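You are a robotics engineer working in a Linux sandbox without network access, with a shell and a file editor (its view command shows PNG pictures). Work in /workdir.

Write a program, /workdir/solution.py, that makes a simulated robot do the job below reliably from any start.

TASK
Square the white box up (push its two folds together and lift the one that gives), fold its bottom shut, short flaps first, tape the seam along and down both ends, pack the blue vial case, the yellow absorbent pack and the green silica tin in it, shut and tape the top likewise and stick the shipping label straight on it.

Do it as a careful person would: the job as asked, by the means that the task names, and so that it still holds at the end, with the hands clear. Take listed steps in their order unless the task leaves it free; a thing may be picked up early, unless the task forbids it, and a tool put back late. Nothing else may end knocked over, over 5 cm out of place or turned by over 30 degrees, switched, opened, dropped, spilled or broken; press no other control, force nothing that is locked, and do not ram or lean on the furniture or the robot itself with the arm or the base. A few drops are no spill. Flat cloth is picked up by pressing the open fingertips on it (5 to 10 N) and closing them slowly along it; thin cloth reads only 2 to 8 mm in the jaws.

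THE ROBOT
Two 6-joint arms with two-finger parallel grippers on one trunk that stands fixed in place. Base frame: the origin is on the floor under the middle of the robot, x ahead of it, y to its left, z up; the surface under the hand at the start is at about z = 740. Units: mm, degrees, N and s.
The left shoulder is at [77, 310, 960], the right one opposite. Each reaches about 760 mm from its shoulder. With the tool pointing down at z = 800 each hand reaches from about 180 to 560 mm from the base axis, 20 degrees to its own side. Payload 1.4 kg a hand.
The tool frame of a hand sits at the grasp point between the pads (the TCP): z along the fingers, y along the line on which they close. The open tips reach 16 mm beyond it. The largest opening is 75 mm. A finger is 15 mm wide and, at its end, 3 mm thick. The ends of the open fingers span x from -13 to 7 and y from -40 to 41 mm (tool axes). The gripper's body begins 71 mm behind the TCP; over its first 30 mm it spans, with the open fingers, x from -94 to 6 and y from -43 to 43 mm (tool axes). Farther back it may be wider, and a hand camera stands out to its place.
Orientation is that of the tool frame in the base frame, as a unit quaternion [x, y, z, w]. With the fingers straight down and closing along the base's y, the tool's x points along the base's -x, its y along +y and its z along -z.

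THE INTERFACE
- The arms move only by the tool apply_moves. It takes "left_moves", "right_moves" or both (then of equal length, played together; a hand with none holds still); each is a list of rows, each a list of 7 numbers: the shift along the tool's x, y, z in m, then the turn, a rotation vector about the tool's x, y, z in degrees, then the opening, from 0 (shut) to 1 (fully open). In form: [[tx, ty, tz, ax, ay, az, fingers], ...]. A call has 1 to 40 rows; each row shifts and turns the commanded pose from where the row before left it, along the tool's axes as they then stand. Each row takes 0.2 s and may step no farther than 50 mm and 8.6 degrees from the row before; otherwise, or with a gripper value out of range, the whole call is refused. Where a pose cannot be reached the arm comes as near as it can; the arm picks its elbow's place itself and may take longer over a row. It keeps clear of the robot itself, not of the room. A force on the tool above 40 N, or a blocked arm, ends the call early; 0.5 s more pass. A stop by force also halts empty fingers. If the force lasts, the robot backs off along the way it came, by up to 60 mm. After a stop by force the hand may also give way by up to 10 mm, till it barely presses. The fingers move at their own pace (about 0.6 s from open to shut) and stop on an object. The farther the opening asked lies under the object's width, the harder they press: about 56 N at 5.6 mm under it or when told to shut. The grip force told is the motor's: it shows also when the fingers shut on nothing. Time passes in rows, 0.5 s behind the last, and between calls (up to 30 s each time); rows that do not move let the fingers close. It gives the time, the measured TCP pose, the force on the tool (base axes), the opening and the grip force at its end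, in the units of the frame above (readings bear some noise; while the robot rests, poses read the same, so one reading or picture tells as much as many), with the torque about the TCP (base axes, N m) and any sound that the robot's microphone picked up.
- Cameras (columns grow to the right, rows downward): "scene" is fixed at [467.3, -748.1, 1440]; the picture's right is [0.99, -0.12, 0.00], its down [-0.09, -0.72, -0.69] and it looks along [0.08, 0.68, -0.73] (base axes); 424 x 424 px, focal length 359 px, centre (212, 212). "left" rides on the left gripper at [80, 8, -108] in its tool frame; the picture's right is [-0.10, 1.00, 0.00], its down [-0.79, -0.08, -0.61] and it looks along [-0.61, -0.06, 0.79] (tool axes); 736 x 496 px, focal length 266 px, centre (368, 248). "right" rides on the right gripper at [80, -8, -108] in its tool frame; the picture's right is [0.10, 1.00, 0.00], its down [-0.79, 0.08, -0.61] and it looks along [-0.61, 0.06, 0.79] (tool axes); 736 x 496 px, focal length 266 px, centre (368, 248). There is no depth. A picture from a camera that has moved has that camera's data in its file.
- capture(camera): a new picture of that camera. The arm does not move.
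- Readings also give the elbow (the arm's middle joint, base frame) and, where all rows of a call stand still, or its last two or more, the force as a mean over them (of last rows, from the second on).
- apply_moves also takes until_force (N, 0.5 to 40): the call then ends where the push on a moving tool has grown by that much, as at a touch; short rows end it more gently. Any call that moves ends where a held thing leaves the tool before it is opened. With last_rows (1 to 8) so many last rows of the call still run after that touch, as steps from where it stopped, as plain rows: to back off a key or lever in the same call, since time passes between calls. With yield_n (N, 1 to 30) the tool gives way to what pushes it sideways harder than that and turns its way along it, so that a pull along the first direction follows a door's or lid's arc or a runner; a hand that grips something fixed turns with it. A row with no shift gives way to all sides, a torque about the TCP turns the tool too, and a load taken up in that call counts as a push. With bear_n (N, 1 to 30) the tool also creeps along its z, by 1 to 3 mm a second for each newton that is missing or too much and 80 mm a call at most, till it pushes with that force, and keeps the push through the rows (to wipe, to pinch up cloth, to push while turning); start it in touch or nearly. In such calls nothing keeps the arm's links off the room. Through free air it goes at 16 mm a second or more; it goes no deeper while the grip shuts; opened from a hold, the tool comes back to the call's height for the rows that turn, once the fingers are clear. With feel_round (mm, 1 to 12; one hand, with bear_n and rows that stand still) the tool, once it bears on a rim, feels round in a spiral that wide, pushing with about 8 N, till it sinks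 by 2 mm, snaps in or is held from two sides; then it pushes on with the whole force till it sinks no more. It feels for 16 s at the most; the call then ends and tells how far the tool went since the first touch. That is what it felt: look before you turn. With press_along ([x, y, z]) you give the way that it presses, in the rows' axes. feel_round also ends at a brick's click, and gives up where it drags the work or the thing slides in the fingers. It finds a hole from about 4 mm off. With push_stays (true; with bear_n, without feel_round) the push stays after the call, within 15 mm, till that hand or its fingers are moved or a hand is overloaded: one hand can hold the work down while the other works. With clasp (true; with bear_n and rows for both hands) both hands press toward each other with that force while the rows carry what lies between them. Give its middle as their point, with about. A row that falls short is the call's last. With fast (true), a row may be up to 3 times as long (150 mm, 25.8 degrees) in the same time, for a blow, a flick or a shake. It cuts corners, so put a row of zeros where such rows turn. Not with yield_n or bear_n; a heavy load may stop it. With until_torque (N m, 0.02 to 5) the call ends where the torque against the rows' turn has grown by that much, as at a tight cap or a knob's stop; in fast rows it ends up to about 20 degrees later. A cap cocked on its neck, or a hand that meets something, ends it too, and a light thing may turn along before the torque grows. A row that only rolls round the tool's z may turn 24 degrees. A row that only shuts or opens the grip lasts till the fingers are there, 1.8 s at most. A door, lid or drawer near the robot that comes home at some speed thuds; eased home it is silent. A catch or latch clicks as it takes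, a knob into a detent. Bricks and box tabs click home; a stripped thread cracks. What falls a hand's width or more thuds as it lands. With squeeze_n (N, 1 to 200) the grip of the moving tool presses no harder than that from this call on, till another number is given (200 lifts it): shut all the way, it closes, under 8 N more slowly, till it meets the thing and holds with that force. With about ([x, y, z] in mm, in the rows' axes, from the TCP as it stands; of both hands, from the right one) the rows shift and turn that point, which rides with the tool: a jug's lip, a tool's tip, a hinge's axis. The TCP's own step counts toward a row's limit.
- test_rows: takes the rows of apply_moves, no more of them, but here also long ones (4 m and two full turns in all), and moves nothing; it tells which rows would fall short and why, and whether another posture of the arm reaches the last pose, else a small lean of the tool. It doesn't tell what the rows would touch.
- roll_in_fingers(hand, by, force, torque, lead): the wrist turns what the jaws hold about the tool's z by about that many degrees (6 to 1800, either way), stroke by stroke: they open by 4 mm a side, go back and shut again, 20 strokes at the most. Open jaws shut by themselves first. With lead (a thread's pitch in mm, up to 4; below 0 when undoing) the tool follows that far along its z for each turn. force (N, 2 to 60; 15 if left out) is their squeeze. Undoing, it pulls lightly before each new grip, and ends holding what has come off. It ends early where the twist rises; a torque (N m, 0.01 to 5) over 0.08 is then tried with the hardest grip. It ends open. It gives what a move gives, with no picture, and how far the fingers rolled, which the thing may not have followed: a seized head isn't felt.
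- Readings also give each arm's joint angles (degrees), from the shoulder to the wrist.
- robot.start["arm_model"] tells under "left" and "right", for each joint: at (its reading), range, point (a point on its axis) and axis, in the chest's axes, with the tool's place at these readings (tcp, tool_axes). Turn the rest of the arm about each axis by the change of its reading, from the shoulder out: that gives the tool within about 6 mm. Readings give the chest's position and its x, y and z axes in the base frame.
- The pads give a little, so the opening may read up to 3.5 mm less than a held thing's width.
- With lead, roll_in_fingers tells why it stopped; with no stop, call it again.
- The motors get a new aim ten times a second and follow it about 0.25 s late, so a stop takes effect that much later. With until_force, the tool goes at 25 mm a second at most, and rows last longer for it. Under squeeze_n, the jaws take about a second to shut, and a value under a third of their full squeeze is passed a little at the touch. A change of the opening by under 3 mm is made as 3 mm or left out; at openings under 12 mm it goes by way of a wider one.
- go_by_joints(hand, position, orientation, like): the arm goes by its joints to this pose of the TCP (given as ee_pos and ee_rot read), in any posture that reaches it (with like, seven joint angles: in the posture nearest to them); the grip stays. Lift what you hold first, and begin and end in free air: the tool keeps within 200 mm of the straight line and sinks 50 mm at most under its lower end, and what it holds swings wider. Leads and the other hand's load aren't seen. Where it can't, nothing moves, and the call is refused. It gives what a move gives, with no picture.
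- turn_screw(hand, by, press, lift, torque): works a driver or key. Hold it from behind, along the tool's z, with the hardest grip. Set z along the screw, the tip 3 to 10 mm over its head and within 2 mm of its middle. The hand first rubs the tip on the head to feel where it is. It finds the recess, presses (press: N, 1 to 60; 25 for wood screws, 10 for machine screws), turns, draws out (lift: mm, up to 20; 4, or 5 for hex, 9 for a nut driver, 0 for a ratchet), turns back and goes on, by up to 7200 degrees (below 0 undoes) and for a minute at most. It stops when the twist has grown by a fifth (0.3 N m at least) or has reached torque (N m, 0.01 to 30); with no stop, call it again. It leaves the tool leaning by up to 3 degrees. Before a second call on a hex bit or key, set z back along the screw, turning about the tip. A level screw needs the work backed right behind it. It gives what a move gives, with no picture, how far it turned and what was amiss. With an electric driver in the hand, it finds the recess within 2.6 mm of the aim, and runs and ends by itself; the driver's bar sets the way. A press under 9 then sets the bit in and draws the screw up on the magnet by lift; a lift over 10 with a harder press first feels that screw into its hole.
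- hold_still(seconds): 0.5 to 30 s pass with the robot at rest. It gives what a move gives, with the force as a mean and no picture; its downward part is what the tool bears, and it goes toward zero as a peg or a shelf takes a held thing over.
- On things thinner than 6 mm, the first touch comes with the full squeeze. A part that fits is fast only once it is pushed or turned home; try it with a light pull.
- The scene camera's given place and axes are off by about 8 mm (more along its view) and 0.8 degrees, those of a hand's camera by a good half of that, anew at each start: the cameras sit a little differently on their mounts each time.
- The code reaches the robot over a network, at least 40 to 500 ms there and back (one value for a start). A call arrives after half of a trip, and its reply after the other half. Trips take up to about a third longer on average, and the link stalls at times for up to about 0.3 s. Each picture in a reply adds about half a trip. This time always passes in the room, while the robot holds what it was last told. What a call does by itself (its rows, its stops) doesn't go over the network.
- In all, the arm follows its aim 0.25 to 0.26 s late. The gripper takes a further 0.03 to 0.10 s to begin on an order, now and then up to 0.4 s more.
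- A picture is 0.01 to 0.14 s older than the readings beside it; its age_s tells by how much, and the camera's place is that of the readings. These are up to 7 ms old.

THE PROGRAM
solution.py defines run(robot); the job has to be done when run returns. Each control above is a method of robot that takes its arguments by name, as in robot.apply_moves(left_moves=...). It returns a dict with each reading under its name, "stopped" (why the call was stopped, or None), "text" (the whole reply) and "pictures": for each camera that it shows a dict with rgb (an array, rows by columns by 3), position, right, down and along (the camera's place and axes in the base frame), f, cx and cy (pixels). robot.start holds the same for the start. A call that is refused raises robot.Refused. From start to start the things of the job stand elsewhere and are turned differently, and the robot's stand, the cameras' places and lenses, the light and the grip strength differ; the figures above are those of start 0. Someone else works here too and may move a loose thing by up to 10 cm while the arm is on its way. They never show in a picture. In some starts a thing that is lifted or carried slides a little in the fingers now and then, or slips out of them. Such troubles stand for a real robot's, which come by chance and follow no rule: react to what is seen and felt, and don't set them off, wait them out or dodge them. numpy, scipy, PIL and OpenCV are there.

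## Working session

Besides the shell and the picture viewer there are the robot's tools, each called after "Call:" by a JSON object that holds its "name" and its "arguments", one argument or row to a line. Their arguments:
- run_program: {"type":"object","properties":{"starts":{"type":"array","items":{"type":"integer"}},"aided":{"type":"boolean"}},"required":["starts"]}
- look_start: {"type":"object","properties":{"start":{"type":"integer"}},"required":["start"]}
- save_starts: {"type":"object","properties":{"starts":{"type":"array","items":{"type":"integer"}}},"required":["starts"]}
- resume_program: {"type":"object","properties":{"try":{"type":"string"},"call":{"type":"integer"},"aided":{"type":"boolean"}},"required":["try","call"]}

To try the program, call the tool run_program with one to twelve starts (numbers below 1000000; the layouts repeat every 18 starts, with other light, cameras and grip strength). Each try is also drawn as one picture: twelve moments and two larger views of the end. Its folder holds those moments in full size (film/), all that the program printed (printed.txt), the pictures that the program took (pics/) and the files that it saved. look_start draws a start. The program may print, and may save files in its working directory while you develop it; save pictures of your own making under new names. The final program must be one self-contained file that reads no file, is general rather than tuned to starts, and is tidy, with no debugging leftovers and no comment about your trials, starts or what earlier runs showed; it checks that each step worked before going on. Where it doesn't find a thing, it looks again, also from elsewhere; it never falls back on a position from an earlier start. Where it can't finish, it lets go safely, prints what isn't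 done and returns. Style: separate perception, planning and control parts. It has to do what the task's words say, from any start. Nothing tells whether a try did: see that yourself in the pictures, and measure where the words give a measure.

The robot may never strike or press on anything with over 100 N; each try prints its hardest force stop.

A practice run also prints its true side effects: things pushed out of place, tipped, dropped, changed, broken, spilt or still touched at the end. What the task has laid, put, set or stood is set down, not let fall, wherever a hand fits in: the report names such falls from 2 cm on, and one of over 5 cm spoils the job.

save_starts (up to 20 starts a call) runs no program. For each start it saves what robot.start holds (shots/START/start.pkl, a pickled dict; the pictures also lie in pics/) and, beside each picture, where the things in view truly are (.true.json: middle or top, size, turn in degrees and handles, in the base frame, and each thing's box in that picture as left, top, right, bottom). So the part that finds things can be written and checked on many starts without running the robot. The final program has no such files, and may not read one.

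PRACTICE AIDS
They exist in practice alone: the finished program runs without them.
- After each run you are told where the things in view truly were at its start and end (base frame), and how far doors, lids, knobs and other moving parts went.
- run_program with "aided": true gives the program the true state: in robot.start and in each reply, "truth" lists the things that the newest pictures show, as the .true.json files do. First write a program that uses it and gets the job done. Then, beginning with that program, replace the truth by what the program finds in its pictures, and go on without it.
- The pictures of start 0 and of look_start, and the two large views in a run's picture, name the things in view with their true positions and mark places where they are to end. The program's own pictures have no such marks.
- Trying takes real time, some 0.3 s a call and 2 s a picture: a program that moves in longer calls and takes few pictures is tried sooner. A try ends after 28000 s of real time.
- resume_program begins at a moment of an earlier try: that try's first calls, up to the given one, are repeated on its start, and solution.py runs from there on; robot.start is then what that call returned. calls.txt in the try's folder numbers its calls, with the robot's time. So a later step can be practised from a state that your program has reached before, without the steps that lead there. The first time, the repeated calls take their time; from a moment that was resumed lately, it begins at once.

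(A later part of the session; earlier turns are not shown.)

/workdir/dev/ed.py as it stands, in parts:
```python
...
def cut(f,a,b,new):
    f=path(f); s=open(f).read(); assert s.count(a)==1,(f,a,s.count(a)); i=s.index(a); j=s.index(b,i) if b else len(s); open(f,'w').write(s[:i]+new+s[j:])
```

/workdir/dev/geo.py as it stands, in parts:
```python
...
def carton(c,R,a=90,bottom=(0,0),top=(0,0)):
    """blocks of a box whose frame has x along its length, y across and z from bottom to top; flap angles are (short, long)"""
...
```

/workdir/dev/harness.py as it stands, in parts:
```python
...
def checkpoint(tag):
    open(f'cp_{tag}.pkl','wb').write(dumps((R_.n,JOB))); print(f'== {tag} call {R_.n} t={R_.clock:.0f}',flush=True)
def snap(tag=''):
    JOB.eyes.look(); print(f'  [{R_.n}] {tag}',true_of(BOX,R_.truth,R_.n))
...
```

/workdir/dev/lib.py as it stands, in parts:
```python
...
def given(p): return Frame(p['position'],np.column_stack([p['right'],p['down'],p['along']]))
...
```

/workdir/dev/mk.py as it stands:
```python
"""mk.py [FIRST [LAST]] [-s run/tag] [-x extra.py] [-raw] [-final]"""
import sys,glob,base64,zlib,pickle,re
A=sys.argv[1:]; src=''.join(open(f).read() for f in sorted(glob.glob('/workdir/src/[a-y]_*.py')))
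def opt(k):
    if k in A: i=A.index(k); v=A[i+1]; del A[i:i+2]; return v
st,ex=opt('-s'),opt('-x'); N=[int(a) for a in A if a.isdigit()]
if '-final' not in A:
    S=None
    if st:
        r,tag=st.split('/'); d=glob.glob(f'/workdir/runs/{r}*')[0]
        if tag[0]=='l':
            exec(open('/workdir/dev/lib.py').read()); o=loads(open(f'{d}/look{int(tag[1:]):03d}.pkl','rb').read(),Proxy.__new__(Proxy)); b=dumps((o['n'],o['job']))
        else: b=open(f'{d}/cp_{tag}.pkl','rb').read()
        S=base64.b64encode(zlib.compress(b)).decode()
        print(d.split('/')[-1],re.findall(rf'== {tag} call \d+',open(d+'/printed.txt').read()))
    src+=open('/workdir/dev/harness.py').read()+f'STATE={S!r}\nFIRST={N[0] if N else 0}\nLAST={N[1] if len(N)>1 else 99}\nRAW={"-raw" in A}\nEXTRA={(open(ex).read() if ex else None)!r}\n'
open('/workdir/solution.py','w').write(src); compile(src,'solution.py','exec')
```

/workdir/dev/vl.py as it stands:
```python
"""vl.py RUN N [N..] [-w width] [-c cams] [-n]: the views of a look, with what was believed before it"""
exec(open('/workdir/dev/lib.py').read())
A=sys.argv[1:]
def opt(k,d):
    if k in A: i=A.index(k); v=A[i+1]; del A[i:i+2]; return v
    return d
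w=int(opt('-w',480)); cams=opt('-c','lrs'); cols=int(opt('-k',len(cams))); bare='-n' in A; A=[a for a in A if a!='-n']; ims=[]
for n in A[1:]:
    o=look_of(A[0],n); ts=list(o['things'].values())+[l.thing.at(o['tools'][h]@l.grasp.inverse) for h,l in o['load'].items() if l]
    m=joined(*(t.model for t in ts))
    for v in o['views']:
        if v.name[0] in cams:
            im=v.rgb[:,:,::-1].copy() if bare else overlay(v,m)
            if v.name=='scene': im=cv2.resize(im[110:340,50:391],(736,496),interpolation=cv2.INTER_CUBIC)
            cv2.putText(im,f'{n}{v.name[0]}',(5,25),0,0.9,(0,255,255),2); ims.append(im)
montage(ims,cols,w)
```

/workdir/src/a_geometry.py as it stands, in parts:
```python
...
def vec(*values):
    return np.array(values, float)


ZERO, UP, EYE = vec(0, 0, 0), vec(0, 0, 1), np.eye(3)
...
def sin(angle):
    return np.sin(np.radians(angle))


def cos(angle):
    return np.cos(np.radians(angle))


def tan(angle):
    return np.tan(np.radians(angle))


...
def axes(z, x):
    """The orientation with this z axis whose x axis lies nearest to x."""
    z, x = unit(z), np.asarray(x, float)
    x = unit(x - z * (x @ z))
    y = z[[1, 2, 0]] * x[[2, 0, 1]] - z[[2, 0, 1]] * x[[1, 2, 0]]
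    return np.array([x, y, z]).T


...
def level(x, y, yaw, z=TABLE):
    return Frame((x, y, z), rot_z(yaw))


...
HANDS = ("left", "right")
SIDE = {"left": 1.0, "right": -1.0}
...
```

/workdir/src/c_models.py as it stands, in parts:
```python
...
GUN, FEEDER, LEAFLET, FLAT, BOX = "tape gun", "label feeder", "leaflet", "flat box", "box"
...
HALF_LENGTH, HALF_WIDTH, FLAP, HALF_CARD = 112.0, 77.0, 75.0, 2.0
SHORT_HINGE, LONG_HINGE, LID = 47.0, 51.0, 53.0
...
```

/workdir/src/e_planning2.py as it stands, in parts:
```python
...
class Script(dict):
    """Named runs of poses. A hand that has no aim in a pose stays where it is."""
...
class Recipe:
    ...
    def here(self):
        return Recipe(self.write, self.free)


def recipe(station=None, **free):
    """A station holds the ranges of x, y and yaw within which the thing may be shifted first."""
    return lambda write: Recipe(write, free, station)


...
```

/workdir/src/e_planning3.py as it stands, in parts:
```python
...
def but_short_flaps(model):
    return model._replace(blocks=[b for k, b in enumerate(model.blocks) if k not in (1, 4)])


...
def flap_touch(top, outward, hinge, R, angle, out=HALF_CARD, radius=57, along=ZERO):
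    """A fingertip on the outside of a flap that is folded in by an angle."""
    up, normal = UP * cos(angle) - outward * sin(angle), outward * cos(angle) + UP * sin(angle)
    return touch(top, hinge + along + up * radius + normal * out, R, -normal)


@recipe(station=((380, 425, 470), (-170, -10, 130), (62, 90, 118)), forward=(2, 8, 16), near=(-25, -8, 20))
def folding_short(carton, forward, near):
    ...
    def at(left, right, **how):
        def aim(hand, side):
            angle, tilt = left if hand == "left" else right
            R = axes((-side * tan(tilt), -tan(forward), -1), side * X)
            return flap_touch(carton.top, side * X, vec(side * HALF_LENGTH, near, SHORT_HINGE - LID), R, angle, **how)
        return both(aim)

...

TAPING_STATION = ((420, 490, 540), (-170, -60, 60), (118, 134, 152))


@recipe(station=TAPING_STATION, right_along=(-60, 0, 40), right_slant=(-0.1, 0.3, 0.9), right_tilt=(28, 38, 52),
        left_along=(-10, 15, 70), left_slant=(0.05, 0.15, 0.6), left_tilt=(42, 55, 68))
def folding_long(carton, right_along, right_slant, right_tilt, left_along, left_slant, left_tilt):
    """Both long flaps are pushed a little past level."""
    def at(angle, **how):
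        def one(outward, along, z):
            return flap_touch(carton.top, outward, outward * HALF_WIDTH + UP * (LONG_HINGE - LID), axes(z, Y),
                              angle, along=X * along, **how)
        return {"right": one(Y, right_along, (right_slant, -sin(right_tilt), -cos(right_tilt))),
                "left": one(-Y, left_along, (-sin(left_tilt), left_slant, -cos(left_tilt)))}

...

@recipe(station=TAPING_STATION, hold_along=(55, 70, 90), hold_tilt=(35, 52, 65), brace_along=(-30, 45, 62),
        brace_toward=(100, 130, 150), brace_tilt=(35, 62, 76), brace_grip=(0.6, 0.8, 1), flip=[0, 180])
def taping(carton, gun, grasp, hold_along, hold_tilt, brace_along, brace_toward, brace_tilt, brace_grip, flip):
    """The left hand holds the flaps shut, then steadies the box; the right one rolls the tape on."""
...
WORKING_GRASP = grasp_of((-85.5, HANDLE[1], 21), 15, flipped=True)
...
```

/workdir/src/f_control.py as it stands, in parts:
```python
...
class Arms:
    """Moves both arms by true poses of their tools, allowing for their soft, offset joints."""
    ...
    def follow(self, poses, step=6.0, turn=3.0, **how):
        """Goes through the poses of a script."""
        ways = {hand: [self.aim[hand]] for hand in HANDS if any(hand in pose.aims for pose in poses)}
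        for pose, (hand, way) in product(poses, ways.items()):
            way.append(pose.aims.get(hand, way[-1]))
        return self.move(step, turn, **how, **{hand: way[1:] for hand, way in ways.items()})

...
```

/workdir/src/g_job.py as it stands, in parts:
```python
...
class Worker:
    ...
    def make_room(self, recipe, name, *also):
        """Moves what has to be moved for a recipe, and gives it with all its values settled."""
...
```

```bash
cd /workdir && cat dev/harness.py dev/dry.py dev/drystubs.py; grep -n "^def \|^class \|^[A-Z_, ]* = " src/a_geometry.py
```

```text
# ---- development harness ----
import pickle,sys,types,time,base64,io,traceback,zlib
np.set_printoptions(precision=1,suppress=True,linewidth=200)
class Proxy:
    def __init__(s,robot,n=0): s.robot=robot; s.n=n; s.start=robot.start; s.Refused=robot.Refused; s.truth={}; s.clock=0
    def __getattr__(s,name):
        f=getattr(s.robot,name)
        def call(**k):
            s.n+=1; o=f(**k); t=o.get('truth') or []; t=t['things'] if isinstance(t,dict) else t
            s.clock=o.get('clock',s.clock)
            if name=='capture':
                for x in t: s.truth[x['name']]=dict(x,n=s.n)
            if o.get('heard') or o.get('stopped'): print(f'  [{s.n}] heard',o.get('heard'),'stopped',o.get('stopped'))
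            return o
        return call
def _new(c): return object.__new__(c)
class _P(pickle.Pickler):
    def persistent_id(s,o):
        if isinstance(o,Proxy): return 'robot'
        if isinstance(o,(type,types.FunctionType)) and globals().get(o.__name__) is o and o.__module__==__name__: return o.__name__
    def reducer_override(s,o):
        if isinstance(o,Thing): return type(o),tuple(getattr(o,f) for f in o.__dataclass_fields__)
        if isinstance(o,(Load,Aim,Block,Balls)): return type(o),tuple(o)
        if isinstance(o,Frame): return Frame,(o.p,o.R)
        if isinstance(o,(Job,Eyes,Bench)): return _new,(type(o),),o.__dict__
        if isinstance(o,Arms): return _new,(Arms,),{**o.__dict__,'reply':{k:v for k,v in o.reply.items() if k not in('pictures','truth')}}
        return NotImplemented
class _U(pickle.Unpickler):
    robot=None
    def persistent_load(s,i): return s.robot if i=='robot' else globals()[i]
def dumps(o): b=io.BytesIO(); _P(b).dump(o); return b.getvalue()
def loads(b,robot=None): u=_U(io.BytesIO(b)); u.robot=robot; return u.load()
def f3(p): return f'({p.p[0]:.0f},{p.p[1]:.0f},{p.yaw:.0f})'
def show(t): return f3(t.place)+(f' tip{t.tip:.0f} lean{t.lean:.0f} {np.round(t.flaps).astype(int).tolist()}'.replace(', ',',') if t.name==BOX else '')
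def true_of(name,T,n):
    T={k:v for k,v in T.items() if v['n']>n-4}; V=np.array
    if name in (BOX,FLAT):
        if 'white box' not in T: return ''
        if name==FLAT: return f3(level(*T['white box']['centre'][:2],T['white box']['yaw']+90)@Frame((0,-75,0)))
        W={k:T['white box %s wall'%k] for k in ('right','back','left') if 'white box %s wall'%k in T}; F=V(T['white box']['centre'],float)
        if not W: return 'no wall'
        z=-unit(next(iter(W.values()))['axis'])
        if 'back' in W: e=unit(V(W['back']['pivot'],float)-W['back']['centre']); c=(F+W['back']['centre'])/2
        elif 'right' in W: e=unit(V(W['right']['pivot'])-F); c=F+W['right']['centre']-W['right']['pivot']
        else: h=V(W['left']['pivot'],float)-W['left']['centre']; c=F+h; e=unit(F+2*h-W['left']['pivot'])
        fl=' '.join(f"{k.split()[2][0]}{k.split()[3][0]}{v.get('now',0):.0f}" for k,v in T.items() if k.endswith('flap') and abs(v.get('now',0))>3)
        return f"({c[0]:.0f},{c[1]:.0f},{bearing(e[1],e[0])%180:.0f}) z{c[2]:.0f} tip{np.degrees(np.arccos(z[2])):.0f} wall{next(iter(W.values())).get('now',0):.0f} {fl}"
    k={GUN:'red tape gun',LEAFLET:'box leaflet'}.get(name,name)
    if k not in T: return ''
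    f=level(*T[k]['centre'][:2],T[k]['yaw']+90*(name==FEEDER))
    return f3(f@Frame((37.5,8.5,0)) if name==GUN else f)+f" z{T[k]['centre'][2]:.0f}"
COL='marg1 tab1 body1 fing1 marg2 tab2 body2 fing2 arms held edge'.split()
def why(pl,script,lim=3):
    own,oth=pl.shortfalls(script); names=[n for n,r in script.items() for _ in r]; o=[]
    for j in range(own.shape[1]):
        i=own[:,j].argmax()
        if own[i,j]>lim: o.append(f'{COL[j]}@{names[i]}{i}={own[i,j]:.0f}')
    for j in range(oth.shape[1]):
        i=oth[:,j].argmax()
        if oth[i,j]>lim and pl.names[j] not in ITEM_SIZE: o.append(f'{pl.names[j][-6:]}/{i%4}@{names[i//4]}{i//4}={oth[i,j]:.0f}')
    return ' '.join(o)
WHY_SHIFT=False; R_=None; LOOKS={}
def instrument():
    find,plan,look=Bench.find,Planner.plan,Eyes.look
    def find2(s,name,views,others=()):
        t=time.process_time(); was=s.things.get(name); ok=find(s,name,views,others)
        if R_.n>45 or not ok: print(f'  [{R_.n}] {name[-6:]}',show(s.things[name]) if ok else 'NOT FOUND, guess '+(show(was) if was else ''),'T',true_of(name,R_.truth,R_.n),f'{time.process_time()-t:.0f}s')
        return ok
    def plan2(s,rec):
        t=time.process_time(); w=rec.write
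        while hasattr(w,'func'): w=w.func
        try: p=plan(s,rec)
        except Trouble:
            p=s._tune(rec,rec.station,ITEM_SIZE); print(' FAIL',w.__name__,f3(p.place or s.thing.place),why(s,p.script)); raise
        if p.place and WHY_SHIFT: h=s._tune(rec,None,ITEM_SIZE); print('   here',f3(s.thing.place),why(s,h.script))
        print(f' {w.__name__}','->'+f3(p.place) if p.place else '',f'w{p.worst:.1f} {time.process_time()-t:.0f}s',[k[-4:] for k in p.in_the_way] or '',why(s,p.script)); return p
    def look2(s,*names):
        vs=look(s,*names)
        if s.scene is not None:
            d=dict(n=R_.n,job=JOB,views=[(v.name,{**v.picture,'rgb':cv2.imencode('.jpg',v.rgb,[1,97])[1]},v.camera,cv2.imencode('.png',v.free)[1],v.white) for v in vs],things=dict(JOB.things),truth=dict(R_.truth),tools={h:s.arms.tool(h) for h in HANDS},load=dict(s.arms.load),bench=(JOB.bench.near,JOB.bench.right,JOB.bench.left))
            open(f'look{R_.n:03d}.pkl','wb').write(dumps(d))
        return vs
    play=Arms._play
    def play2(s,tracks,options):
        try: return play(s,tracks,options)
        finally:
            f=sys._getframe(2)
            while f.f_code.co_name in('follow','grip','travel','move'): f=f.f_back
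            o=f'{R_.n} {f.f_code.co_name} {len(next(iter(tracks.values())))}r'
            for h in tracks:
                a=tracks[h][-1]; t=s.tool(h); o+=f" | {h[0]} at {(a.tool@a.at).round().astype(int)} off {t@a.at-a.tool@a.at} {t.apart(a.tool)[1]:.0f}d ask {a.push.round().astype(int)} push {s.pushing(h,a.at).round().astype(int)} F {np.round(s.reply[h+'_force']).astype(int)} w {s.width(h):.1f}"
            open('moves.txt','a').write(' '.join(o.split()).replace('[ ','[')+'\n')
    Arms._play=play2
    Bench.find,Planner.plan,Eyes.look=find2,plan2,look2
def checkpoint(tag):
    open(f'cp_{tag}.pkl','wb').write(dumps((R_.n,JOB))); print(f'== {tag} call {R_.n} t={R_.clock:.0f}',flush=True)
def snap(tag=''):
    JOB.eyes.look(); print(f'  [{R_.n}] {tag}',true_of(BOX,R_.truth,R_.n))
def run(robot):
    global R_,JOB
    R_=Proxy(robot); instrument()
    if STATE: R_.n,JOB=loads(zlib.decompress(base64.b64decode(STATE)),R_)
    else: JOB=Job(R_)
    job=JOB
    try:
        if EXTRA: exec(EXTRA,globals(),) 
        for k,(what,step) in enumerate(job.steps()):
            if FIRST<=k<LAST:
                checkpoint(k); print('  ',what)
                job.persist(step) if hasattr(job,'persist') and not RAW else step()
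        checkpoint(min(LAST,99))
    except Exception:
        e=sys.exc_info(); print('ERR',repr(e[1])[:200],[f'{f.name}:{f.lineno}' for f in traceback.extract_tb(e[2])][1:]); checkpoint('err')
"""whole job on a perfect follower, from the true layouts: dry.py N... [-f FIRST]"""
exec(open('/workdir/dev/lib.py').read())
sys.path.insert(0,'/workdir/dev'); import fake,os
os.chdir('/tmp')
def load_bench(b,n):
    if n[0]=='r':
        o=loads(open(glob.glob(f'/workdir/runs/{n[1:]}*/cp_1.pkl')[0],'rb').read())[1].bench; b.near,b.right,b.left=o.near,o.right,o.left; b.things.update(o.things); print(b.near,b.right,b.left,[show(t) for t in b.things.values()]); return
    b.near,b.right,b.left,T=pickle.load(open(f'/workdir/dev/bench{n}.pkl','rb'))
    for k,v in T.items(): b.put(Thing(k,level(*v)))
WHY_SHIFT=True; instrument(); start=pickle.load(open('/workdir/shots/4/start.pkl','rb'))
Worker.glance=lambda s,name,*a,**k: name in s.things
snap=lambda *a:0
pick=Worker.pick_up
def pick2(s,name,hand,*a,**k):
    R_.robot.floor[hand]=HOLDING[name][0]; pick(s,name,hand,*a,**k)
Worker.pick_up=pick2
grip=Arms.grip
def grip2(s,squeeze=None,**g):
    for h,v in g.items():
        if v>0.05: R_.robot.floor[h]=0
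    grip(s,squeeze,**g)
Arms.grip=grip2
if os.path.exists('/workdir/dev/drystubs.py'): exec(open('/workdir/dev/drystubs.py').read())
for n in sys.argv[1:]:
    R_=Proxy(fake.make(globals(),start)); JOB=job=Job(R_); load_bench(job.bench,n); print('START',n,flush=True); t0=time.time()
    job.arms.travel(TRUNK,**postured(SURVEY[-1],HANDS))
    try:
        for k,(what,step) in list(enumerate(job.steps()))[1:]:
            print('==',k,what,R_.n,round(R_.clock),flush=True); loads(dumps((R_.n,JOB))); step()
        print('DONE',n,R_.n,round(R_.clock),round(time.time()-t0))
    except Exception: print('BROKE',n,traceback.format_exc()[-600:])
rf=Route.find
def rf2(s,*a,**k):
    t=time.process_time()
    try: w=rf(s,*a,**k)
    except Trouble: print('   ROUTE FAIL',s.hand,s.ends,s.margin); raise
    if time.process_time()-t>3: print(f'   route {s.hand} {time.process_time()-t:.0f}s',len(w),s.ends)
    return w
Route.find=rf2
18:class Trouble(Exception):
26:def vec(*values):
30:ZERO, UP, EYE = vec(0, 0, 0), vec(0, 0, 1), np.eye(3)
31:TABLE = 740.0
34:def unit(v):
39:def sin(angle):
43:def cos(angle):
47:def tan(angle):
51:def bearing(y, x):
55:def wrap(angle, period=360):
59:def rot_x(angle):
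64:def rot_y(angle):
69:def rot_z(angle):
74:def rot(turn):
78:def turn_of(R):
82:def axes(z, x):
90:def line(a, b, spacing):
95:class Frame:
132:def level(x, y, yaw, z=TABLE):
136:def placing(point, at, R):
143:HANDS = ("left", "right")
144:SIDE = {"left": 1.0, "right": -1.0}
145:OTHER = {"left": "right", "right": "left"}
146:JOINT_LOW, JOINT_HIGH = vec(-148, -88, 2, -88, -88, -118), vec(148, 118, 175, 88, 88, 118)
147:JOINT_AXES = (2, 1, 1, 1, 0, 2)
148:JOINT_STIFFNESS = vec(320, 320, 320, 15, 14.5, 11)          # N m per radian
149:LINKS = vec((20, 0, 0), (0, 0, 264), (-60, 0, 245), (0, 0, 74), (0, 0, 0), (44, 0, 166.3))
150:FULL_OPENING = 75.0
151:DOWN = axes((0, 0, -1), (-1, 0, 0))
154:def arm_base(hand):
158:def chain(hand, q):
167:def tool_at(hand, q):
171:def joints_at(hand, tool):
175:    R = rot_z(-swing) @ tool.R
189:def joint_margin(q):
194:def jacobian(hand, q, point):
201:def camera_mount(hand):
```

```bash
cd /workdir && export OMP_NUM_THREADS=1 && cat > dev/t.py <<'EOF'
from ed import *
cut('e_planning3','@recipe(station=((380, 425, 470), (-170, -10, 130), (62, 90, 118)), forward','TAPING_STATION = ','''# The box slides more easily than a flap folds. So while the first flap of a pair is pushed in,
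# the other hand backs the box low down on the second flap, where that is stiff.
BACKING = 28


@recipe(station=((380, 425, 470), (-170, -10, 130), (62, 90, 118)), forward=(2, 8, 16), near=(-25, -8, 20))
def folding_short(carton, forward, near):
    """Each short flap is pushed deep into the box, so that it springs back to about level."""
    def add(name, hands, angle, tilt=32, **how):
        script.add(name, carton.model if name in ("ready", "take") else but_short_flaps(carton.model), **{
            hand: flap_touch(carton.top, SIDE[hand] * X, vec(SIDE[hand] * HALF_LENGTH, near, SHORT_HINGE - LID),
                             axes((-SIDE[hand] * tan(tilt), -tan(forward), -1), SIDE[hand] * X), angle, **how)
            for hand in hands})

    script = Script()
    add("ready", HANDS, 0, out=28, radius=105)
    add("take", HANDS, 0, out=22)
    add("take", ["right"], 0, out=22, radius=BACKING)
    add("fold", ["right"], 0, radius=BACKING)
    for hand, angle in product(HANDS, (0, 20, 40, 60)):
        add("fold", [hand], angle)
    for angle in (80, 105, 130):
        add("fold", HANDS, angle)
    for hand, (angle, tilt) in product(HANDS, ((145, 20), (160, 8), (172, 7), (160, 8), (145, 20), (130, 35))):
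        add("deep", [hand], angle, tilt)
    for angle in (100, 60):
        add("leave", HANDS, angle)
    add("leave", HANDS, 30, radius=110)
    return script


''')
cut('e_planning3','''    def at(angle, **how):
        def one(outward, along, z):''','@recipe(station=TAPING_STATION, hold_along','''    pointing = {"right": (right_slant, -sin(right_tilt), -cos(right_tilt)),
                "left": (-sin(left_tilt), left_slant, -cos(left_tilt))}

    def aim(hand, angle, along=None, **how):
        outward, own = -SIDE[hand] * Y, left_along if hand == "left" else right_along
        return flap_touch(carton.top, outward, outward * HALF_WIDTH + UP * (LONG_HINGE - LID), axes(pointing[hand], Y),
                          angle, along=X * (own if along is None else along), **how)

    def folded(near, far):
        return replace(carton, flaps=(90.0, 90.0, near, far)).solid

    script = Script()
    script.add("ready", carton.model, left=aim("left", 0, out=25, radius=105),
               right=aim("right", 0, left_along, out=25, radius=105))
    for out in (22, HALF_CARD):
        script.add("take", carton.model, left=aim("left", 0, out=out),
                   right=aim("right", 0, left_along, out=out, radius=BACKING))
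    for angle in (25, 50, 75, 95):
        script.add("fold", folded(0, angle), left=aim("left", angle))
    script.add("fold", folded(0, 95), right=aim("right", 0, out=10))
    for angle in (0, 25, 50, 75, 95):
        script.add("fold", folded(angle, 95), right=aim("right", angle))
    for name, angle in (("fold", 107), ("leave", 80), ("leave", 50)):
        script.add(name, **{hand: aim(hand, angle) for hand in HANDS})
    script.add("leave", folded(45, 45), **{hand: aim(hand, 25, out=10, radius=85) for hand in HANDS})
    return script


''')
EOF
PYTHONPATH=dev python dev/t.py && cat dev/ed.py && sed -n '/^def folding_long/,/^@recipe/p' src/e_planning3.py | head -8 && python dev/mk.py 3 5 -s 070/3 && echo built
```

```text
def path(f): return '/workdir/src/'+f.replace('src/','').replace('.py','')+'.py'
def sub(f,a,b):
    f=path(f); s=open(f).read(); assert s.count(a)==1,(f,a,s.count(a)); open(f,'w').write(s.replace(a,b))
def cut(f,a,b,new):
    f=path(f); s=open(f).read(); assert s.count(a)==1,(f,a,s.count(a)); i=s.index(a); j=s.index(b,i) if b else len(s); open(f,'w').write(s[:i]+new+s[j:])
def folding_long(carton, right_along, right_slant, right_tilt, left_along, left_slant, left_tilt):
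    """Both long flaps are pushed a little past level."""
    pointing = {"right": (right_slant, -sin(right_tilt), -cos(right_tilt)),
                "left": (-sin(left_tilt), left_slant, -cos(left_tilt))}

    def aim(hand, angle, along=None, **how):
        outward, own = -SIDE[hand] * Y, left_along if hand == "left" else right_along
        return flap_touch(carton.top, outward, outward * HALF_WIDTH + UP * (LONG_HINGE - LID), axes(pointing[hand], Y),
070_start4 ['== 3 call 136']
built
```

```bash
cd /workdir && export OMP_NUM_THREADS=1 && cat > dev/x1.py <<'EOF'
_f=Arms.follow
def _f2(s,poses,*a,**k):
    r=_f(s,poses,*a,**k); fn=sys._getframe(1).f_code.co_name
    if fn in ('fold_short','fold_long','tape'): snap(fn)
    return r
Arms.follow=_f2
EOF
python dev/mk.py 3 5 -s 070/3 -x dev/x1.py
```

```text
070_start4 ['== 3 call 136']
```

Call:
{"name": "resume_program", "arguments": {
  "try": "070_start4",
  "call": 136,
  "aided": true
}}

```text
start 4: the program ran to its end; ended at 356 s after 41 calls; force stops 0; side effects: none; picture: runs/071_start4/film.png
truly, at the start (base frame, mm): white box middle [495.0, -25.0, 742.0], turned -90.0 degrees; blue vial case middle [490.0, 277.0, 759.0], turned 91.0 degrees; white box inside top [450.0, -25.0, 818.0], turned -90.0 degrees; yellow absorbent pack middle [490.0, 149.0, 755.0], turned -100.0 degrees; green silica tin middle [400.0, -365.0, 758.0], turned -90.0 degrees; shipping label middle [615.0, 240.0, 815.0], turned -90.0 degrees; white box back bottom flap middle [406.0, -175.0, 751.0], turned to 0.0 degrees (shut 90.0, open 0.0); white box right bottom flap middle [410.0, -210.0, 744.0], turned to -0.0 degrees (shut 90.0, open 0.0); white box front bottom flap middle [406.0, -25.0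, 742.0], turned to 0.0 degrees (shut 90.0, open 0.0); white box left bottom flap middle [410.0, 10.0, 748.0], turned to 0.0 degrees (shut 90.0, open 0.0); white box back wall middle [495.0, -175.0, 751.0], turned to 178.0 degrees (shut 90.0, open 0.0); white box left wall middle [495.0, 10.0, 748.0], turned to 2.0 degrees (shut 90.0, open 0.0); white box right wall middle [495.0, -210.0, 744.0], turned to 2.0 degrees (shut 90.0, open 0.0); label feeder middle [641.0, 240.0, 777.0], turned -90.0 degrees; white box left top flap middle [580.0, 10.0, 748.0], turned to 0.0 degrees (shut 90.0, open 0.0); white box back top flap middle [584.0, -175.0, 751.0], turned to 0.0 degrees (shut 90.0, open 0.0)
truly, at the end (base frame, mm): white box middle [339.0, 2.0, 865.0], turned -50.0 degrees; blue vial case middle [440.0, 450.0, 759.0], turned 92.0 degrees; yellow absorbent pack middle [382.0, 564.0, 755.0], turned -84.0 degrees; green silica tin middle [400.0, -365.0, 758.0], turned -90.0 degrees; shipping label middle [615.0, 240.0, 815.0], turned -90.0 degrees; red tape gun middle [529.0, -446.0, 769.0], turned 10.0 degrees; white box right bottom flap middle [483.0, -95.0, 951.0], turned to 1.2 degrees (shut 90.0, open 0.0); white box right wall middle [484.0, -95.0, 866.0], turned to 41.1 degrees (shut 90.0, open 0.0); label feeder middle [641.0, 240.0, 777.0], turned -90.0 degrees; white box right top flap middle [485.0, -95.0, 781.0], turned to -0.9 degrees (shut 90.0, open 0.0); white box left top flap middle [345.0, 78.0, 781.0], turned to 1.4 degrees (shut 90.0, open 0.0); white box back bottom flap middle [501.0, -10.0, 952.0], turned to -23.5 degrees (shut 90.0, open 0.0); white box back top flap middle [491.0, -19.0, 778.0], turned to -0.0 degrees (shut 90.0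, open 0.0); white box front top flap middle [333.0, -2.0, 777.0], turned to -12.6 degrees (shut 90.0, open 0.0)
truly, parts that move: white box back bottom flap turns from 90 (shut) to 0 (open) degrees: 0 at the start, -25 to 0 on the way, -23.5 at the end; white box right bottom flap turns from 90 (shut) to 0 (open) degrees: -0 at the start, -1.9 to 14.1 on the way, 1.2 at the end; white box front bottom flap turns from 90 (shut) to 0 (open) degrees: 0 at the start, -36.7 to 0.1 on the way, -17.4 at the end; white box left bottom flap turns from 90 (shut) to 0 (open) degrees: 0 at the start, -0.3 to 19.8 on the way, 7.9 at the end; white box back wall turns from 90 (shut) to 0 (open) degrees: 178 at the start, 89.5 to 178 on the way, 138.9 at the end; white box left wall turns from 90 (shut) to 0 (open) degrees: 2 at the start, 2 to 90.5 on the way, 41.1 at the end; white box right wall turns from 90 (shut) to 0 (open) degrees: 2 at the start, 2 to 90.5 on the way, 41.1 at the end; white box left top flap turns from 90 (shut) to 0 (open) degrees: 0 at the start, 0 to 1.4 on the way, 1.4 at the end
== 3 call 136 t=0
   fold the bottom's short flaps in
 folding_short  w0.2 0s  
  [140] l case NOT FOUND, guess (433,454,-89) T (440,450,92) z759 1s
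  [140] box (394,-23,94) tip0 lean1 [0,0,0,0] T (393,-26,93) z866 tip180 wall89  0s
  [145] fold_short (393,-26,93) z866 tip180 wall89 ft3
  [150] fold_short (408,-19,128) z866 tip177 wall8 lb20 rb4 bb-16 fb-31 bt4 ft-15
  [154] fold_short (408,-24,119) z868 tip171 wall8 lb16 rb14 bb-25 fb-37 ft-18
  [158] fold_short (396,-42,119) z964 tip175 wall12 lb10 rb12 bb-24 fb-30 ft-13
  [161] feeder NOT FOUND, guess (638,249,1) T  1s
  [161] l case NOT FOUND, guess (433,454,-89) T  0s
  [161] t pack NOT FOUND, guess (370,571,-83) T  0s
  [161] box NOT FOUND, guess (394,-23,94) tip0 lean1 [86,86,0,0] T (397,-42,119) z965 tip175 wall12 lb10 rb12 bb-24 fb-30 ft-13 3s
  [162] heard thud stopped None
  [165] l case (430,458,-85) T (440,450,92) z759 0s
  [165] t pack NOT FOUND, guess (370,571,-83) T (382,564,-84) z755 1s
  [165] box NOT FOUND, guess (394,-23,94) tip0 lean1 [86,86,0,0] T (414,-8,129) z866 tip179 wall41 lb8 bb-24 fb-17 ft-13 3s
  [169] t pack (374,572,-84) T (382,564,-84) z755 1s
  [169] box NOT FOUND, guess (394,-23,94) tip0 lean1 [86,86,0,0] T (414,-8,129) z866 tip179 wall41 lb8 bb-24 fb-17 ft-13 6s
  [173] l case NOT FOUND, guess (430,458,-85) T (440,450,92) z759 2s
  [173] box NOT FOUND, guess (394,-23,94) tip0 lean1 [86,86,0,0] T (414,-8,129) z866 tip179 wall41 lb8 bb-24 fb-17 ft-13 9s
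  [177] box NOT FOUND, guess (394,-23,94) tip0 lean1 [86,86,0,0] T (413,-12,131) z866 tip179 wall41 lb8 bb-24 fb-17 ft-13 11s
ERR Trouble('the box is not to be seen') ['fold_short:2180', 'see:2006', 'seek:2003']
== err call 177 t=356
```

```bash
cd /workdir && export OMP_NUM_THREADS=1 && head -8 runs/071_start4/moves.txt | cut -c1-260; python dev/vl.py 071 145 150 -n
```

```text
137 prepare 18r | l at [391 127 1013] off [-0.1 -1.4 1.5] 1d ask [0 0 0] push [1 -1 -2] F [3 -1 1] w 0.0 | r at [415 -173 1013] off [-0.7 2.3 0.2] 1d ask [0 0 0] push [0 0 1] F [3 0 2] w 0.0
141 prepare 1r | l at [391 128 1013] off [0.3 -1.4 1.7] 1d ask [0 0 0] push [1 -1 -2] F [1 -1 1] w 0.0 | r at [414 -172 1013] off [-0.9 1.4 -0.6] 1d ask [0 0 0] push [0 0 1] F [2 0 1] w 0.0
142 _f2 8r | l at [392 111 970] off [1.1 -0.7 3.3] 0d ask [0 0 0] push [1 -3 -5] F [0 1 1] w 0.0 | r at [412 -156 941] off [-1.6 2.6 0.9] 0d ask [0 0 0] push [0 0 0] F [1 0 2] w 0.0
147 _f2 51r | l at [397 45 878] off [0.9 -14.5 18. ] 4d ask [0 0 0] push [7 -4 -21] F [-6 7 23] w 0.0 | r at [407 -89 878] off [17.6 17.8 20.9] 6d ask [0 0 0] push [2 2 -17] F [-1 -8 22] w 0.0
151 _f2 38r | l at [397 45 878] off [6.5 -6.2 6.5] 2d ask [0 0 0] push [1 0 -4] F [2 0 3] w 0.0 | r at [407 -89 878] off [12.2 7.4 6. ] 4d ask [0 0 0] push [-2 -1 0] F [1 1 5] w 0.0
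155 _f2 17r | l at [398 36 1009] off [3.5 -0.4 2.2] 1d ask [0 0 0] push [0 -1 -2] F [-2 1 -2] w 0.0 | r at [407 -81 1009] off [-3.4 0.1 -2.2] 1d ask [0 0 0] push [0 0 2] F [-2 -1 -3] w 0.0
162 seek 23r | l at [319 222 984] off [-0.4 -1.7 1.8] 1d ask [0 0 0] push [2 -1 -4] F [2 -2 0] w 74.9 | r at [319 -222 984] off [-1.1 3.4 0.7] 0d ask [0 0 0] push [1 0 -1] F [1 0 1] w 74.4
166 seek 11r | l at [249 71 1025] off [1.5 -0.6 1.2] 1d ask [0 0 0] push [-1 0 1] F [1 0 1] w 74.9 | r at [249 -71 1025] off [-1.4 2.6 0. ] 0d ask [0 0 0] push [-4 -8 6] F [2 0 2] w 74.4
```

View /workdir/v/a.png

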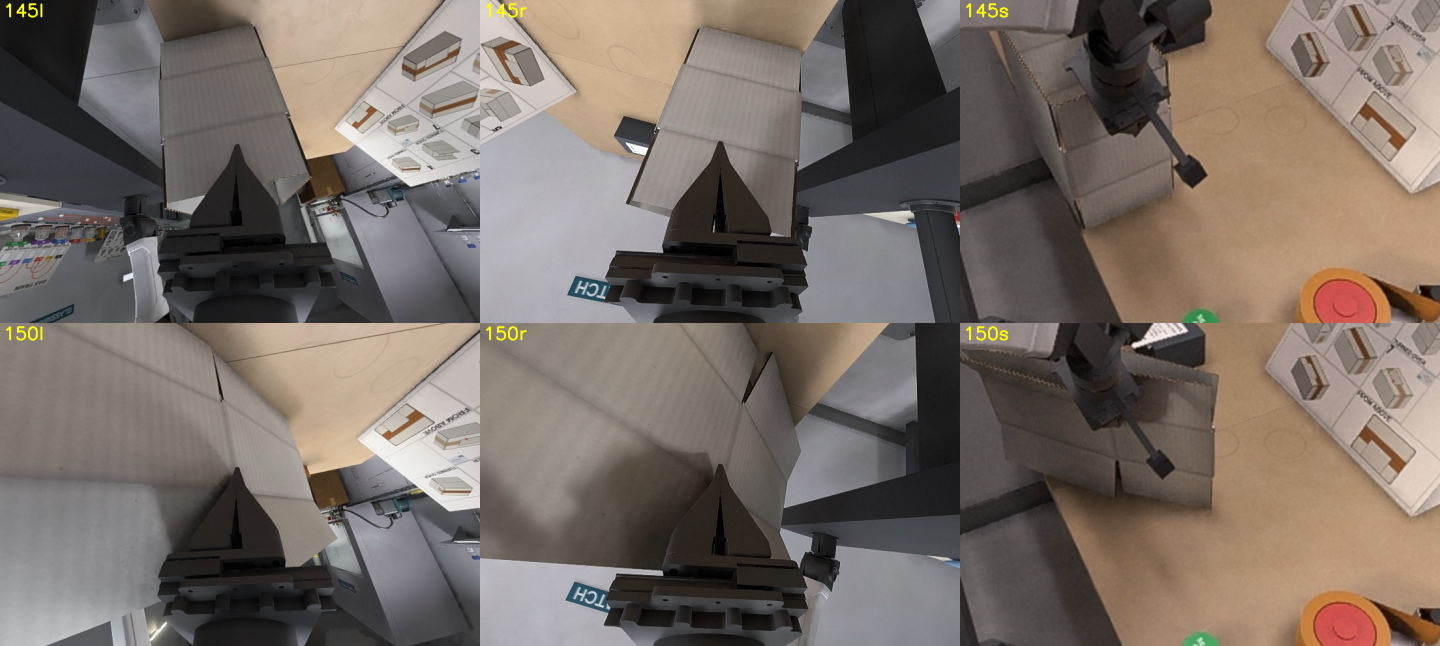

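```bash
cd /workdir && export OMP_NUM_THREADS=1 && cat > dev/x1.py <<'EOF'
job=JOB
script=job.script(folding_short,BOX)
job.arms.follow(script['take'],10,4)
for k,p in enumerate(script['fold'][:7]):
    job.arms.follow([p],6,4); snap(str(k))
EOF
python dev/mk.py 3 3 -s 070/3 -x dev/x1.py
```

```text
070_start4 ['== 3 call 136']
```

Call:
{"name": "resume_program", "arguments": {
  "try": "070_start4",
  "call": 136,
  "aided": true
}}

```text
start 4: the program ran to its end; ended at 297 s after 34 calls; force stops 0; side effects: parcel left bottom is still touched; parcel right bottom is still touched; picture: runs/072_start4/film.png
truly, at the start (base frame, mm): white box middle [495.0, -25.0, 742.0], turned -90.0 degrees; blue vial case middle [490.0, 277.0, 759.0], turned 91.0 degrees; white box inside top [450.0, -25.0, 818.0], turned -90.0 degrees; yellow absorbent pack middle [490.0, 149.0, 755.0], turned -100.0 degrees; green silica tin middle [400.0, -365.0, 758.0], turned -90.0 degrees; shipping label middle [615.0, 240.0, 815.0], turned -90.0 degrees; white box back bottom flap middle [406.0, -175.0, 751.0], turned to 0.0 degrees (shut 90.0, open 0.0); white box right bottom flap middle [410.0, -210.0, 744.0], turned to -0.0 degrees (shut 90.0, open 0.0); white box front bottom flap middle [406.0, -25.0, 742.0], turned to 0.0 degrees (shut 90.0, open 0.0); white box left bottom flap middle [410.0, 10.0, 748.0], turned to 0.0 degrees (shut 90.0, open 0.0); white box back wall middle [495.0, -175.0, 751.0], turned to 178.0 degrees (shut 90.0, open 0.0); white box left wall middle [495.0, 10.0, 748.0], turned to 2.0 degrees (shut 90.0, open 0.0); white box right wall middle [495.0, -210.0, 744.0], turned to 2.0 degrees (shut 90.0, open 0.0);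 label feeder middle [641.0, 240.0, 777.0], turned -90.0 degrees; white box left top flap middle [580.0, 10.0, 748.0], turned to 0.0 degrees (shut 90.0, open 0.0); white box back top flap middle [584.0, -175.0, 751.0], turned to 0.0 degrees (shut 90.0, open 0.0)
truly, at the end (base frame, mm): white box middle [324.0, -37.0, 866.0], turned -58.0 degrees; blue vial case middle [440.0, 450.0, 759.0], turned 92.0 degrees; white box inside top [389.0, 4.0, 911.0], turned -58.0 degrees; yellow absorbent pack middle [382.0, 564.0, 755.0], turned -84.0 degrees; green silica tin middle [400.0, -365.0, 758.0], turned -90.0 degrees; shipping label middle [615.0, 240.0, 815.0], turned -90.0 degrees; white box left bottom flap middle [341.0, 41.0, 951.0], turned to 9.6 degrees (shut 90.0, open 0.0); white box right bottom flap middle [459.0, -137.0, 951.0], turned to 8.0 degrees (shut 90.0, open 0.0); white box left wall middle [342.0, 48.0, 866.0], turned to 49.2 degrees (shut 90.0, open 0.0); white box back bottom flap middle [478.0, -56.0, 955.0], turned to -3.3 degrees (shut 90.0, open 0.0); white box right wall middle [459.0, -142.0, 866.0], turned to 49.2 degrees (shut 90.0, open 0.0); white box front bottom flap middle [322.0, -39.0, 955.0], turned to -4.5 degrees (shut 90.0, open 0.0); white box back wall middle [476.0, -57.0, 866.0], turned to 130.8 degrees (shut 90.0, open 0.0); white box left top flap middle [342.0, 48.0, 782.0], turned to 0.0 degrees (shut 90.0, open 0.0); white box right top flap middle [458.0, -142.0, 782.0], turned to -0.0 degrees (shut 90.0, open 0.0); white box front top flap middle [325.0, -37.0, 778.0], turned to 1.7 degrees (shut 90.0, open 0.0)
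truly, parts that move: white box back bottom flap turns from 90 (shut) to 0 (open) degrees: 0 at the start, -3.3 to 0 on the way, -3.3 at the end; white box right bottom flap turns from 90 (shut) to 0 (open) degrees: -0 at the start, -0 to 11.2 on the way, 8 at the end; white box front bottom flap turns from 90 (shut) to 0 (open) degrees: 0 at the start, -4.5 to 0.1 on the way, -4.5 at the end; white box left bottom flap turns from 90 (shut) to 0 (open) degrees: 0 at the start, 0 to 15.8 on the way, 9.6 at the end; white box back wall turns from 90 (shut) to 0 (open) degrees: 178 at the start, 90.8 to 178 on the way, 130.8 at the end; white box left wall turns from 90 (shut) to 0 (open) degrees: 2 at the start, 2 to 89.2 on the way, 49.2 at the end; white box right wall turns from 90 (shut) to 0 (open) degrees: 2 at the start, 2 to 89.2 on the way, 49.2 at the end; white box left top flap turns from 90 (shut) to 0 (open) degrees: 0 at the start, 0 to 0 on the way, 0 at the end
 folding_short  w0.2 0s  
  [140] l case NOT FOUND, guess (433,454,-89) T (440,450,92) z759 1s
  [140] box (394,-23,94) tip0 lean1 [0,0,0,0] T (393,-26,93) z866 tip180 wall89  0s
  [146] 0 (394,-24,93) z866 tip180 wall88 ft3
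  [150] 1 (394,-24,93) z866 tip180 wall88 
  [154] 2 (392,-29,94) z866 tip180 wall85 lb9 rb5
  [158] 3 (378,-38,102) z866 tip180 wall74 lb12 rb9
  [162] 4 (374,-46,105) z866 tip180 wall66 lb16 rb11 fb-4
  [166] 5 (384,-54,111) z866 tip180 wall62 lb12 rb9 fb-3
  [170] 6 (400,-47,121) z866 tip180 wall49 lb10 rb8 bb-3 fb-4
== 3 call 170 t=296
```

```bash
cd /workdir && export OMP_NUM_THREADS=1 && tail -7 runs/072_start4/moves.txt | cut -c1-260; grep fold_short runs/070_start4/moves.txt | cut -c1-260; python dev/vl.py 072 154 158 -n
```

```text
143 <module> 4r | r at [411 -136 941] off [-1.7 3.1 0.6] 0d ask [0 0 0] push [0 -1 1] F [-1 -1 1] w 0.0
147 <module> 4r | l at [393 91 970] off [-1.3 -1.7 2.1] 0d ask [0 0 0] push [1 -1 -3] F [-3 2 0] w 0.0
151 <module> 4r | l at [395 72 967] off [-0.1 1.8 1.6] 1d ask [0 0 0] push [1 -3 -4] F [-4 4 0] w 0.0
155 <module> 4r | l at [396 54 958] off [0.4 4.4 2.1] 1d ask [0 0 0] push [1 -4 -6] F [-2 4 2] w 0.0
159 <module> 4r | l at [397 41 943] off [-0.9 10.5 -0.2] 3d ask [0 0 0] push [2 -5 -6] F [-4 9 2] w 0.0
163 <module> 5r | r at [411 -136 970] off [0.9 -3.8 -3.8] 2d ask [0 0 0] push [-1 1 4] F [1 -2 -2] w 0.0
167 <module> 4r | r at [410 -117 967] off [-0.4 -2.5 -1. ] 1d ask [0 0 0] push [0 2 0] F [0 -4 2] w 0.0
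142 fold_short 5r | l at [392 111 970] off [1. -0.4 2. ] 0d ask [0 0 0] push [1 -2 -3] F [1 1 1] w 0.0 | r at [413 -157 970] off [-1. 1.8 -0. ] 0d ask [0 0 0] push [0 0 1] F [3 -1 1] w 0.0
143 fold_short 29r | l at [397 44 878] off [5.2 -8.7 8.4] 2d ask [0 0 0] push [1 -1 -7] F [0 -2 3] w 0.0 | r at [407 -90 878] off [2.5 9.1 6. ] 2d ask [0 0 0] push [1 0 -4] F [0 2 4] w 0.0
144 fold_short 39r | l at [397 44 878] off [2.3 -4.8 4.4] 1d ask [0 0 0] push [1 -1 -4] F [1 -2 0] w 0.0 | r at [407 -90 878] off [-0.7 3.8 2.2] 0d ask [0 0 0] push [0 0 -2] F [4 2 1] w 0.0
145 fold_short 17r | l at [398 36 1009] off [2. -0.8 1.8] 0d ask [0 0 0] push [0 -1 -1] F [-2 1 -3] w 0.0 | r at [407 -82 1009] off [-0.7 2.5 0.4] 0d ask [0 0 0] push [0 0 1] F [-3 -2 -3] w 0.0
```

View /workdir/v/a.png

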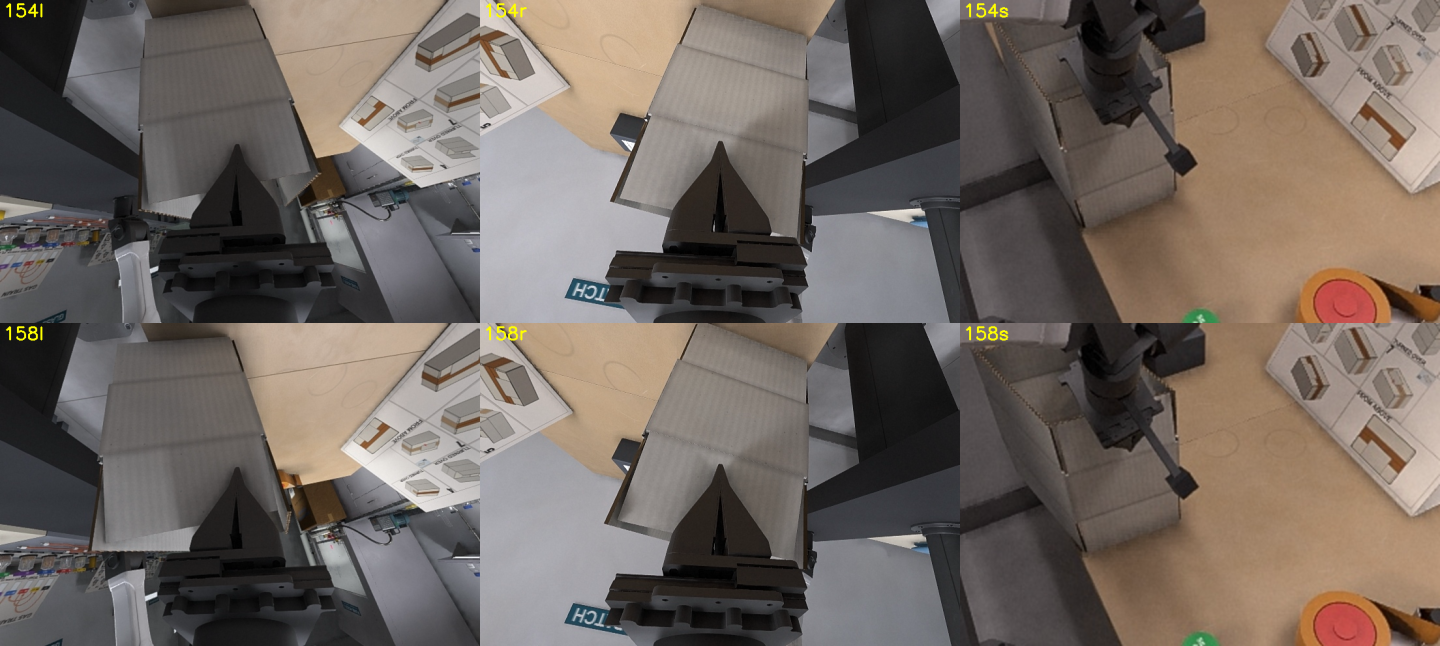

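```bash
cd /workdir && export OMP_NUM_THREADS=1 && sed -i 's/right_tilt=(28, 38, 52)/right_tilt=(42, 48, 60)/' src/e_planning3.py && cat > dev/x1.py <<'EOF'
job=JOB
job.make_room(taping.given(grasp=WORKING_GRASP), BOX, GUN)
checkpoint('a')
script=job.script(folding_long.here(),BOX)
job.arms.follow(script['take'],10,4)
for k,(a,b) in enumerate(((0,2),(2,4),(4,7),(7,11))):
    job.arms.follow(script['fold'][a:b],5,4); snap(str(k))
job.arms.follow(script['leave'],8); snap('end')
EOF
python dev/mk.py 4 4 -s 070/4 -x dev/x1.py
```

```text
070_start4 ['== 4 call 148']
```

Call:
{"name": "resume_program", "arguments": {
  "try": "070_start4",
  "call": 148,
  "aided": true
}}

```text
start 4: the program ran to its end; ended at 363 s after 37 calls; force stops 0; side effects: none; picture: runs/073_start4/film.png
truly, at the start (base frame, mm): white box middle [495.0, -25.0, 742.0], turned -90.0 degrees; blue vial case middle [490.0, 277.0, 759.0], turned 91.0 degrees; white box inside top [450.0, -25.0, 818.0], turned -90.0 degrees; yellow absorbent pack middle [490.0, 149.0, 755.0], turned -100.0 degrees; green silica tin middle [400.0, -365.0, 758.0], turned -90.0 degrees; shipping label middle [615.0, 240.0, 815.0], turned -90.0 degrees; white box back bottom flap middle [406.0, -175.0, 751.0], turned to 0.0 degrees (shut 90.0, open 0.0); white box right bottom flap middle [410.0, -210.0, 744.0], turned to -0.0 degrees (shut 90.0, open 0.0); white box front bottom flap middle [406.0, -25.0, 742.0], turned to 0.0 degrees (shut 90.0, open 0.0); white box left bottom flap middle [410.0, 10.0, 748.0], turned to 0.0 degrees (shut 90.0, open 0.0); white box back wall middle [495.0, -175.0, 751.0], turned to 178.0 degrees (shut 90.0, open 0.0); white box left wall middle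 [495.0, 10.0, 748.0], turned to 2.0 degrees (shut 90.0, open 0.0); white box right wall middle [495.0, -210.0, 744.0], turned to 2.0 degrees (shut 90.0, open 0.0); label feeder middle [641.0, 240.0, 777.0], turned -90.0 degrees; white box left top flap middle [580.0, 10.0, 748.0], turned to 0.0 degrees (shut 90.0, open 0.0); white box back top flap middle [584.0, -175.0, 751.0], turned to 0.0 degrees (shut 90.0, open 0.0)
truly, at the end (base frame, mm): white box middle [396.0, -193.0, 866.0], turned -45.0 degrees; green silica tin middle [400.0, -365.0, 758.0], turned -90.0 degrees; shipping label middle [615.0, 240.0, 815.0], turned -90.0 degrees; white box front bottom flap middle [411.0, -178.0, 948.0], turned to 35.7 degrees (shut 90.0, open 0.0); white box back bottom flap middle [504.0, -92.0, 955.0], turned to 8.0 degrees (shut 90.0, open 0.0); white box left bottom flap middle [399.0, -89.0, 915.0], turned to 87.6 degrees (shut 90.0, open 0.0); white box right bottom flap middle [504.0, -193.0, 918.0], turned to 83.5 degrees (shut 90.0, open 0.0); white box back wall middle [508.0, -88.0, 866.0], turned to 91.7 degrees (shut 90.0, open 0.0); white box left wall middle [373.0, -61.0, 866.0], turned to 88.3 degrees (shut 90.0, open 0.0); white box right wall middle [530.0, -220.0, 866.0], turned to 88.3 degrees (shut 90.0, open 0.0); white box back top flap middle [508.0, -88.0, 778.0], turned to -1.3 degrees (shut 90.0, open 0.0); white box front top flap middle [397.0, -192.0, 778.0], turned to 3.3 degrees (shut 90.0, open 0.0); white box left top flap middle [373.0, -61.0, 782.0], turned to 0.0 degrees (shut 90.0, open 0.0); white box right top flap middle [530.0, -220.0, 782.0], turned to -0.0 degrees (shut 90.0, open 0.0); label feeder middle [641.0, 240.0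, 777.0], turned -90.0 degrees; red tape gun middle [529.0, -446.0, 769.0], turned 10.0 degrees
truly, parts that move: white box back bottom flap turns from 90 (shut) to 0 (open) degrees: 0 at the start, 0 to 19.8 on the way, 8 at the end; white box right bottom flap turns from 90 (shut) to 0 (open) degrees: -0 at the start, -0 to 128.7 on the way, 83.5 at the end; white box front bottom flap turns from 90 (shut) to 0 (open) degrees: 0 at the start, 0 to 35.7 on the way, 35.7 at the end; white box left bottom flap turns from 90 (shut) to 0 (open) degrees: 0 at the start, 0 to 129.7 on the way, 87.6 at the end; white box back wall turns from 90 (shut) to 0 (open) degrees: 178 at the start, 90.1 to 178 on the way, 91.7 at the end; white box left wall turns from 90 (shut) to 0 (open) degrees: 2 at the start, 2 to 89.9 on the way, 88.3 at the end; white box right wall turns from 90 (shut) to 0 (open) degrees: 2 at the start, 2 to 89.9 on the way, 88.3 at the end; white box left top flap turns from 90 (shut) to 0 (open) degrees: 0 at the start, 0 to 0 on the way, 0 at the end
 taping ->(501,-92,133) w4.0 9s  arms@brace12=3 held@finish20=4
 shifting  w1.6 1s  
  [152] box (400,-26,94) tip0 lean2 [87,95,0,0] T (396,-28,92) z866 tip180 wall87 rb84 lb83 1s
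  [159] box (500,-88,134) tip0 lean3 [111,99,0,0] T (497,-92,131) z866 tip180 wall87 rb84 lb83 1s
 taping  w3.8 0s  arms@brace12=3 held@finish20=4
== a call 159 t=328
 folding_long  w0.1 0s  
  [163] box (500,-87,134) tip0 lean3 [130,102,0,0] T (497,-92,131) z866 tip180 wall87 rb84 lb83 1s
  [169] 0 (486,-106,129) z866 tip180 wall88 rb84 lb83 bb9
  [173] 1 (482,-114,126) z866 tip180 wall89 rb84 lb83 fb6 bb19 ft6
  [177] 2 (484,-117,128) z866 tip180 wall90 rb84 lb84 fb28 bb20
  [181] 3 (452,-142,134) z866 tip180 wall88 rb84 lb88 fb36 bb8 ft4
  [185] end (452,-140,134) z866 tip180 wall88 rb84 lb88 fb36 bb8 ft3
== 4 call 185 t=362
```

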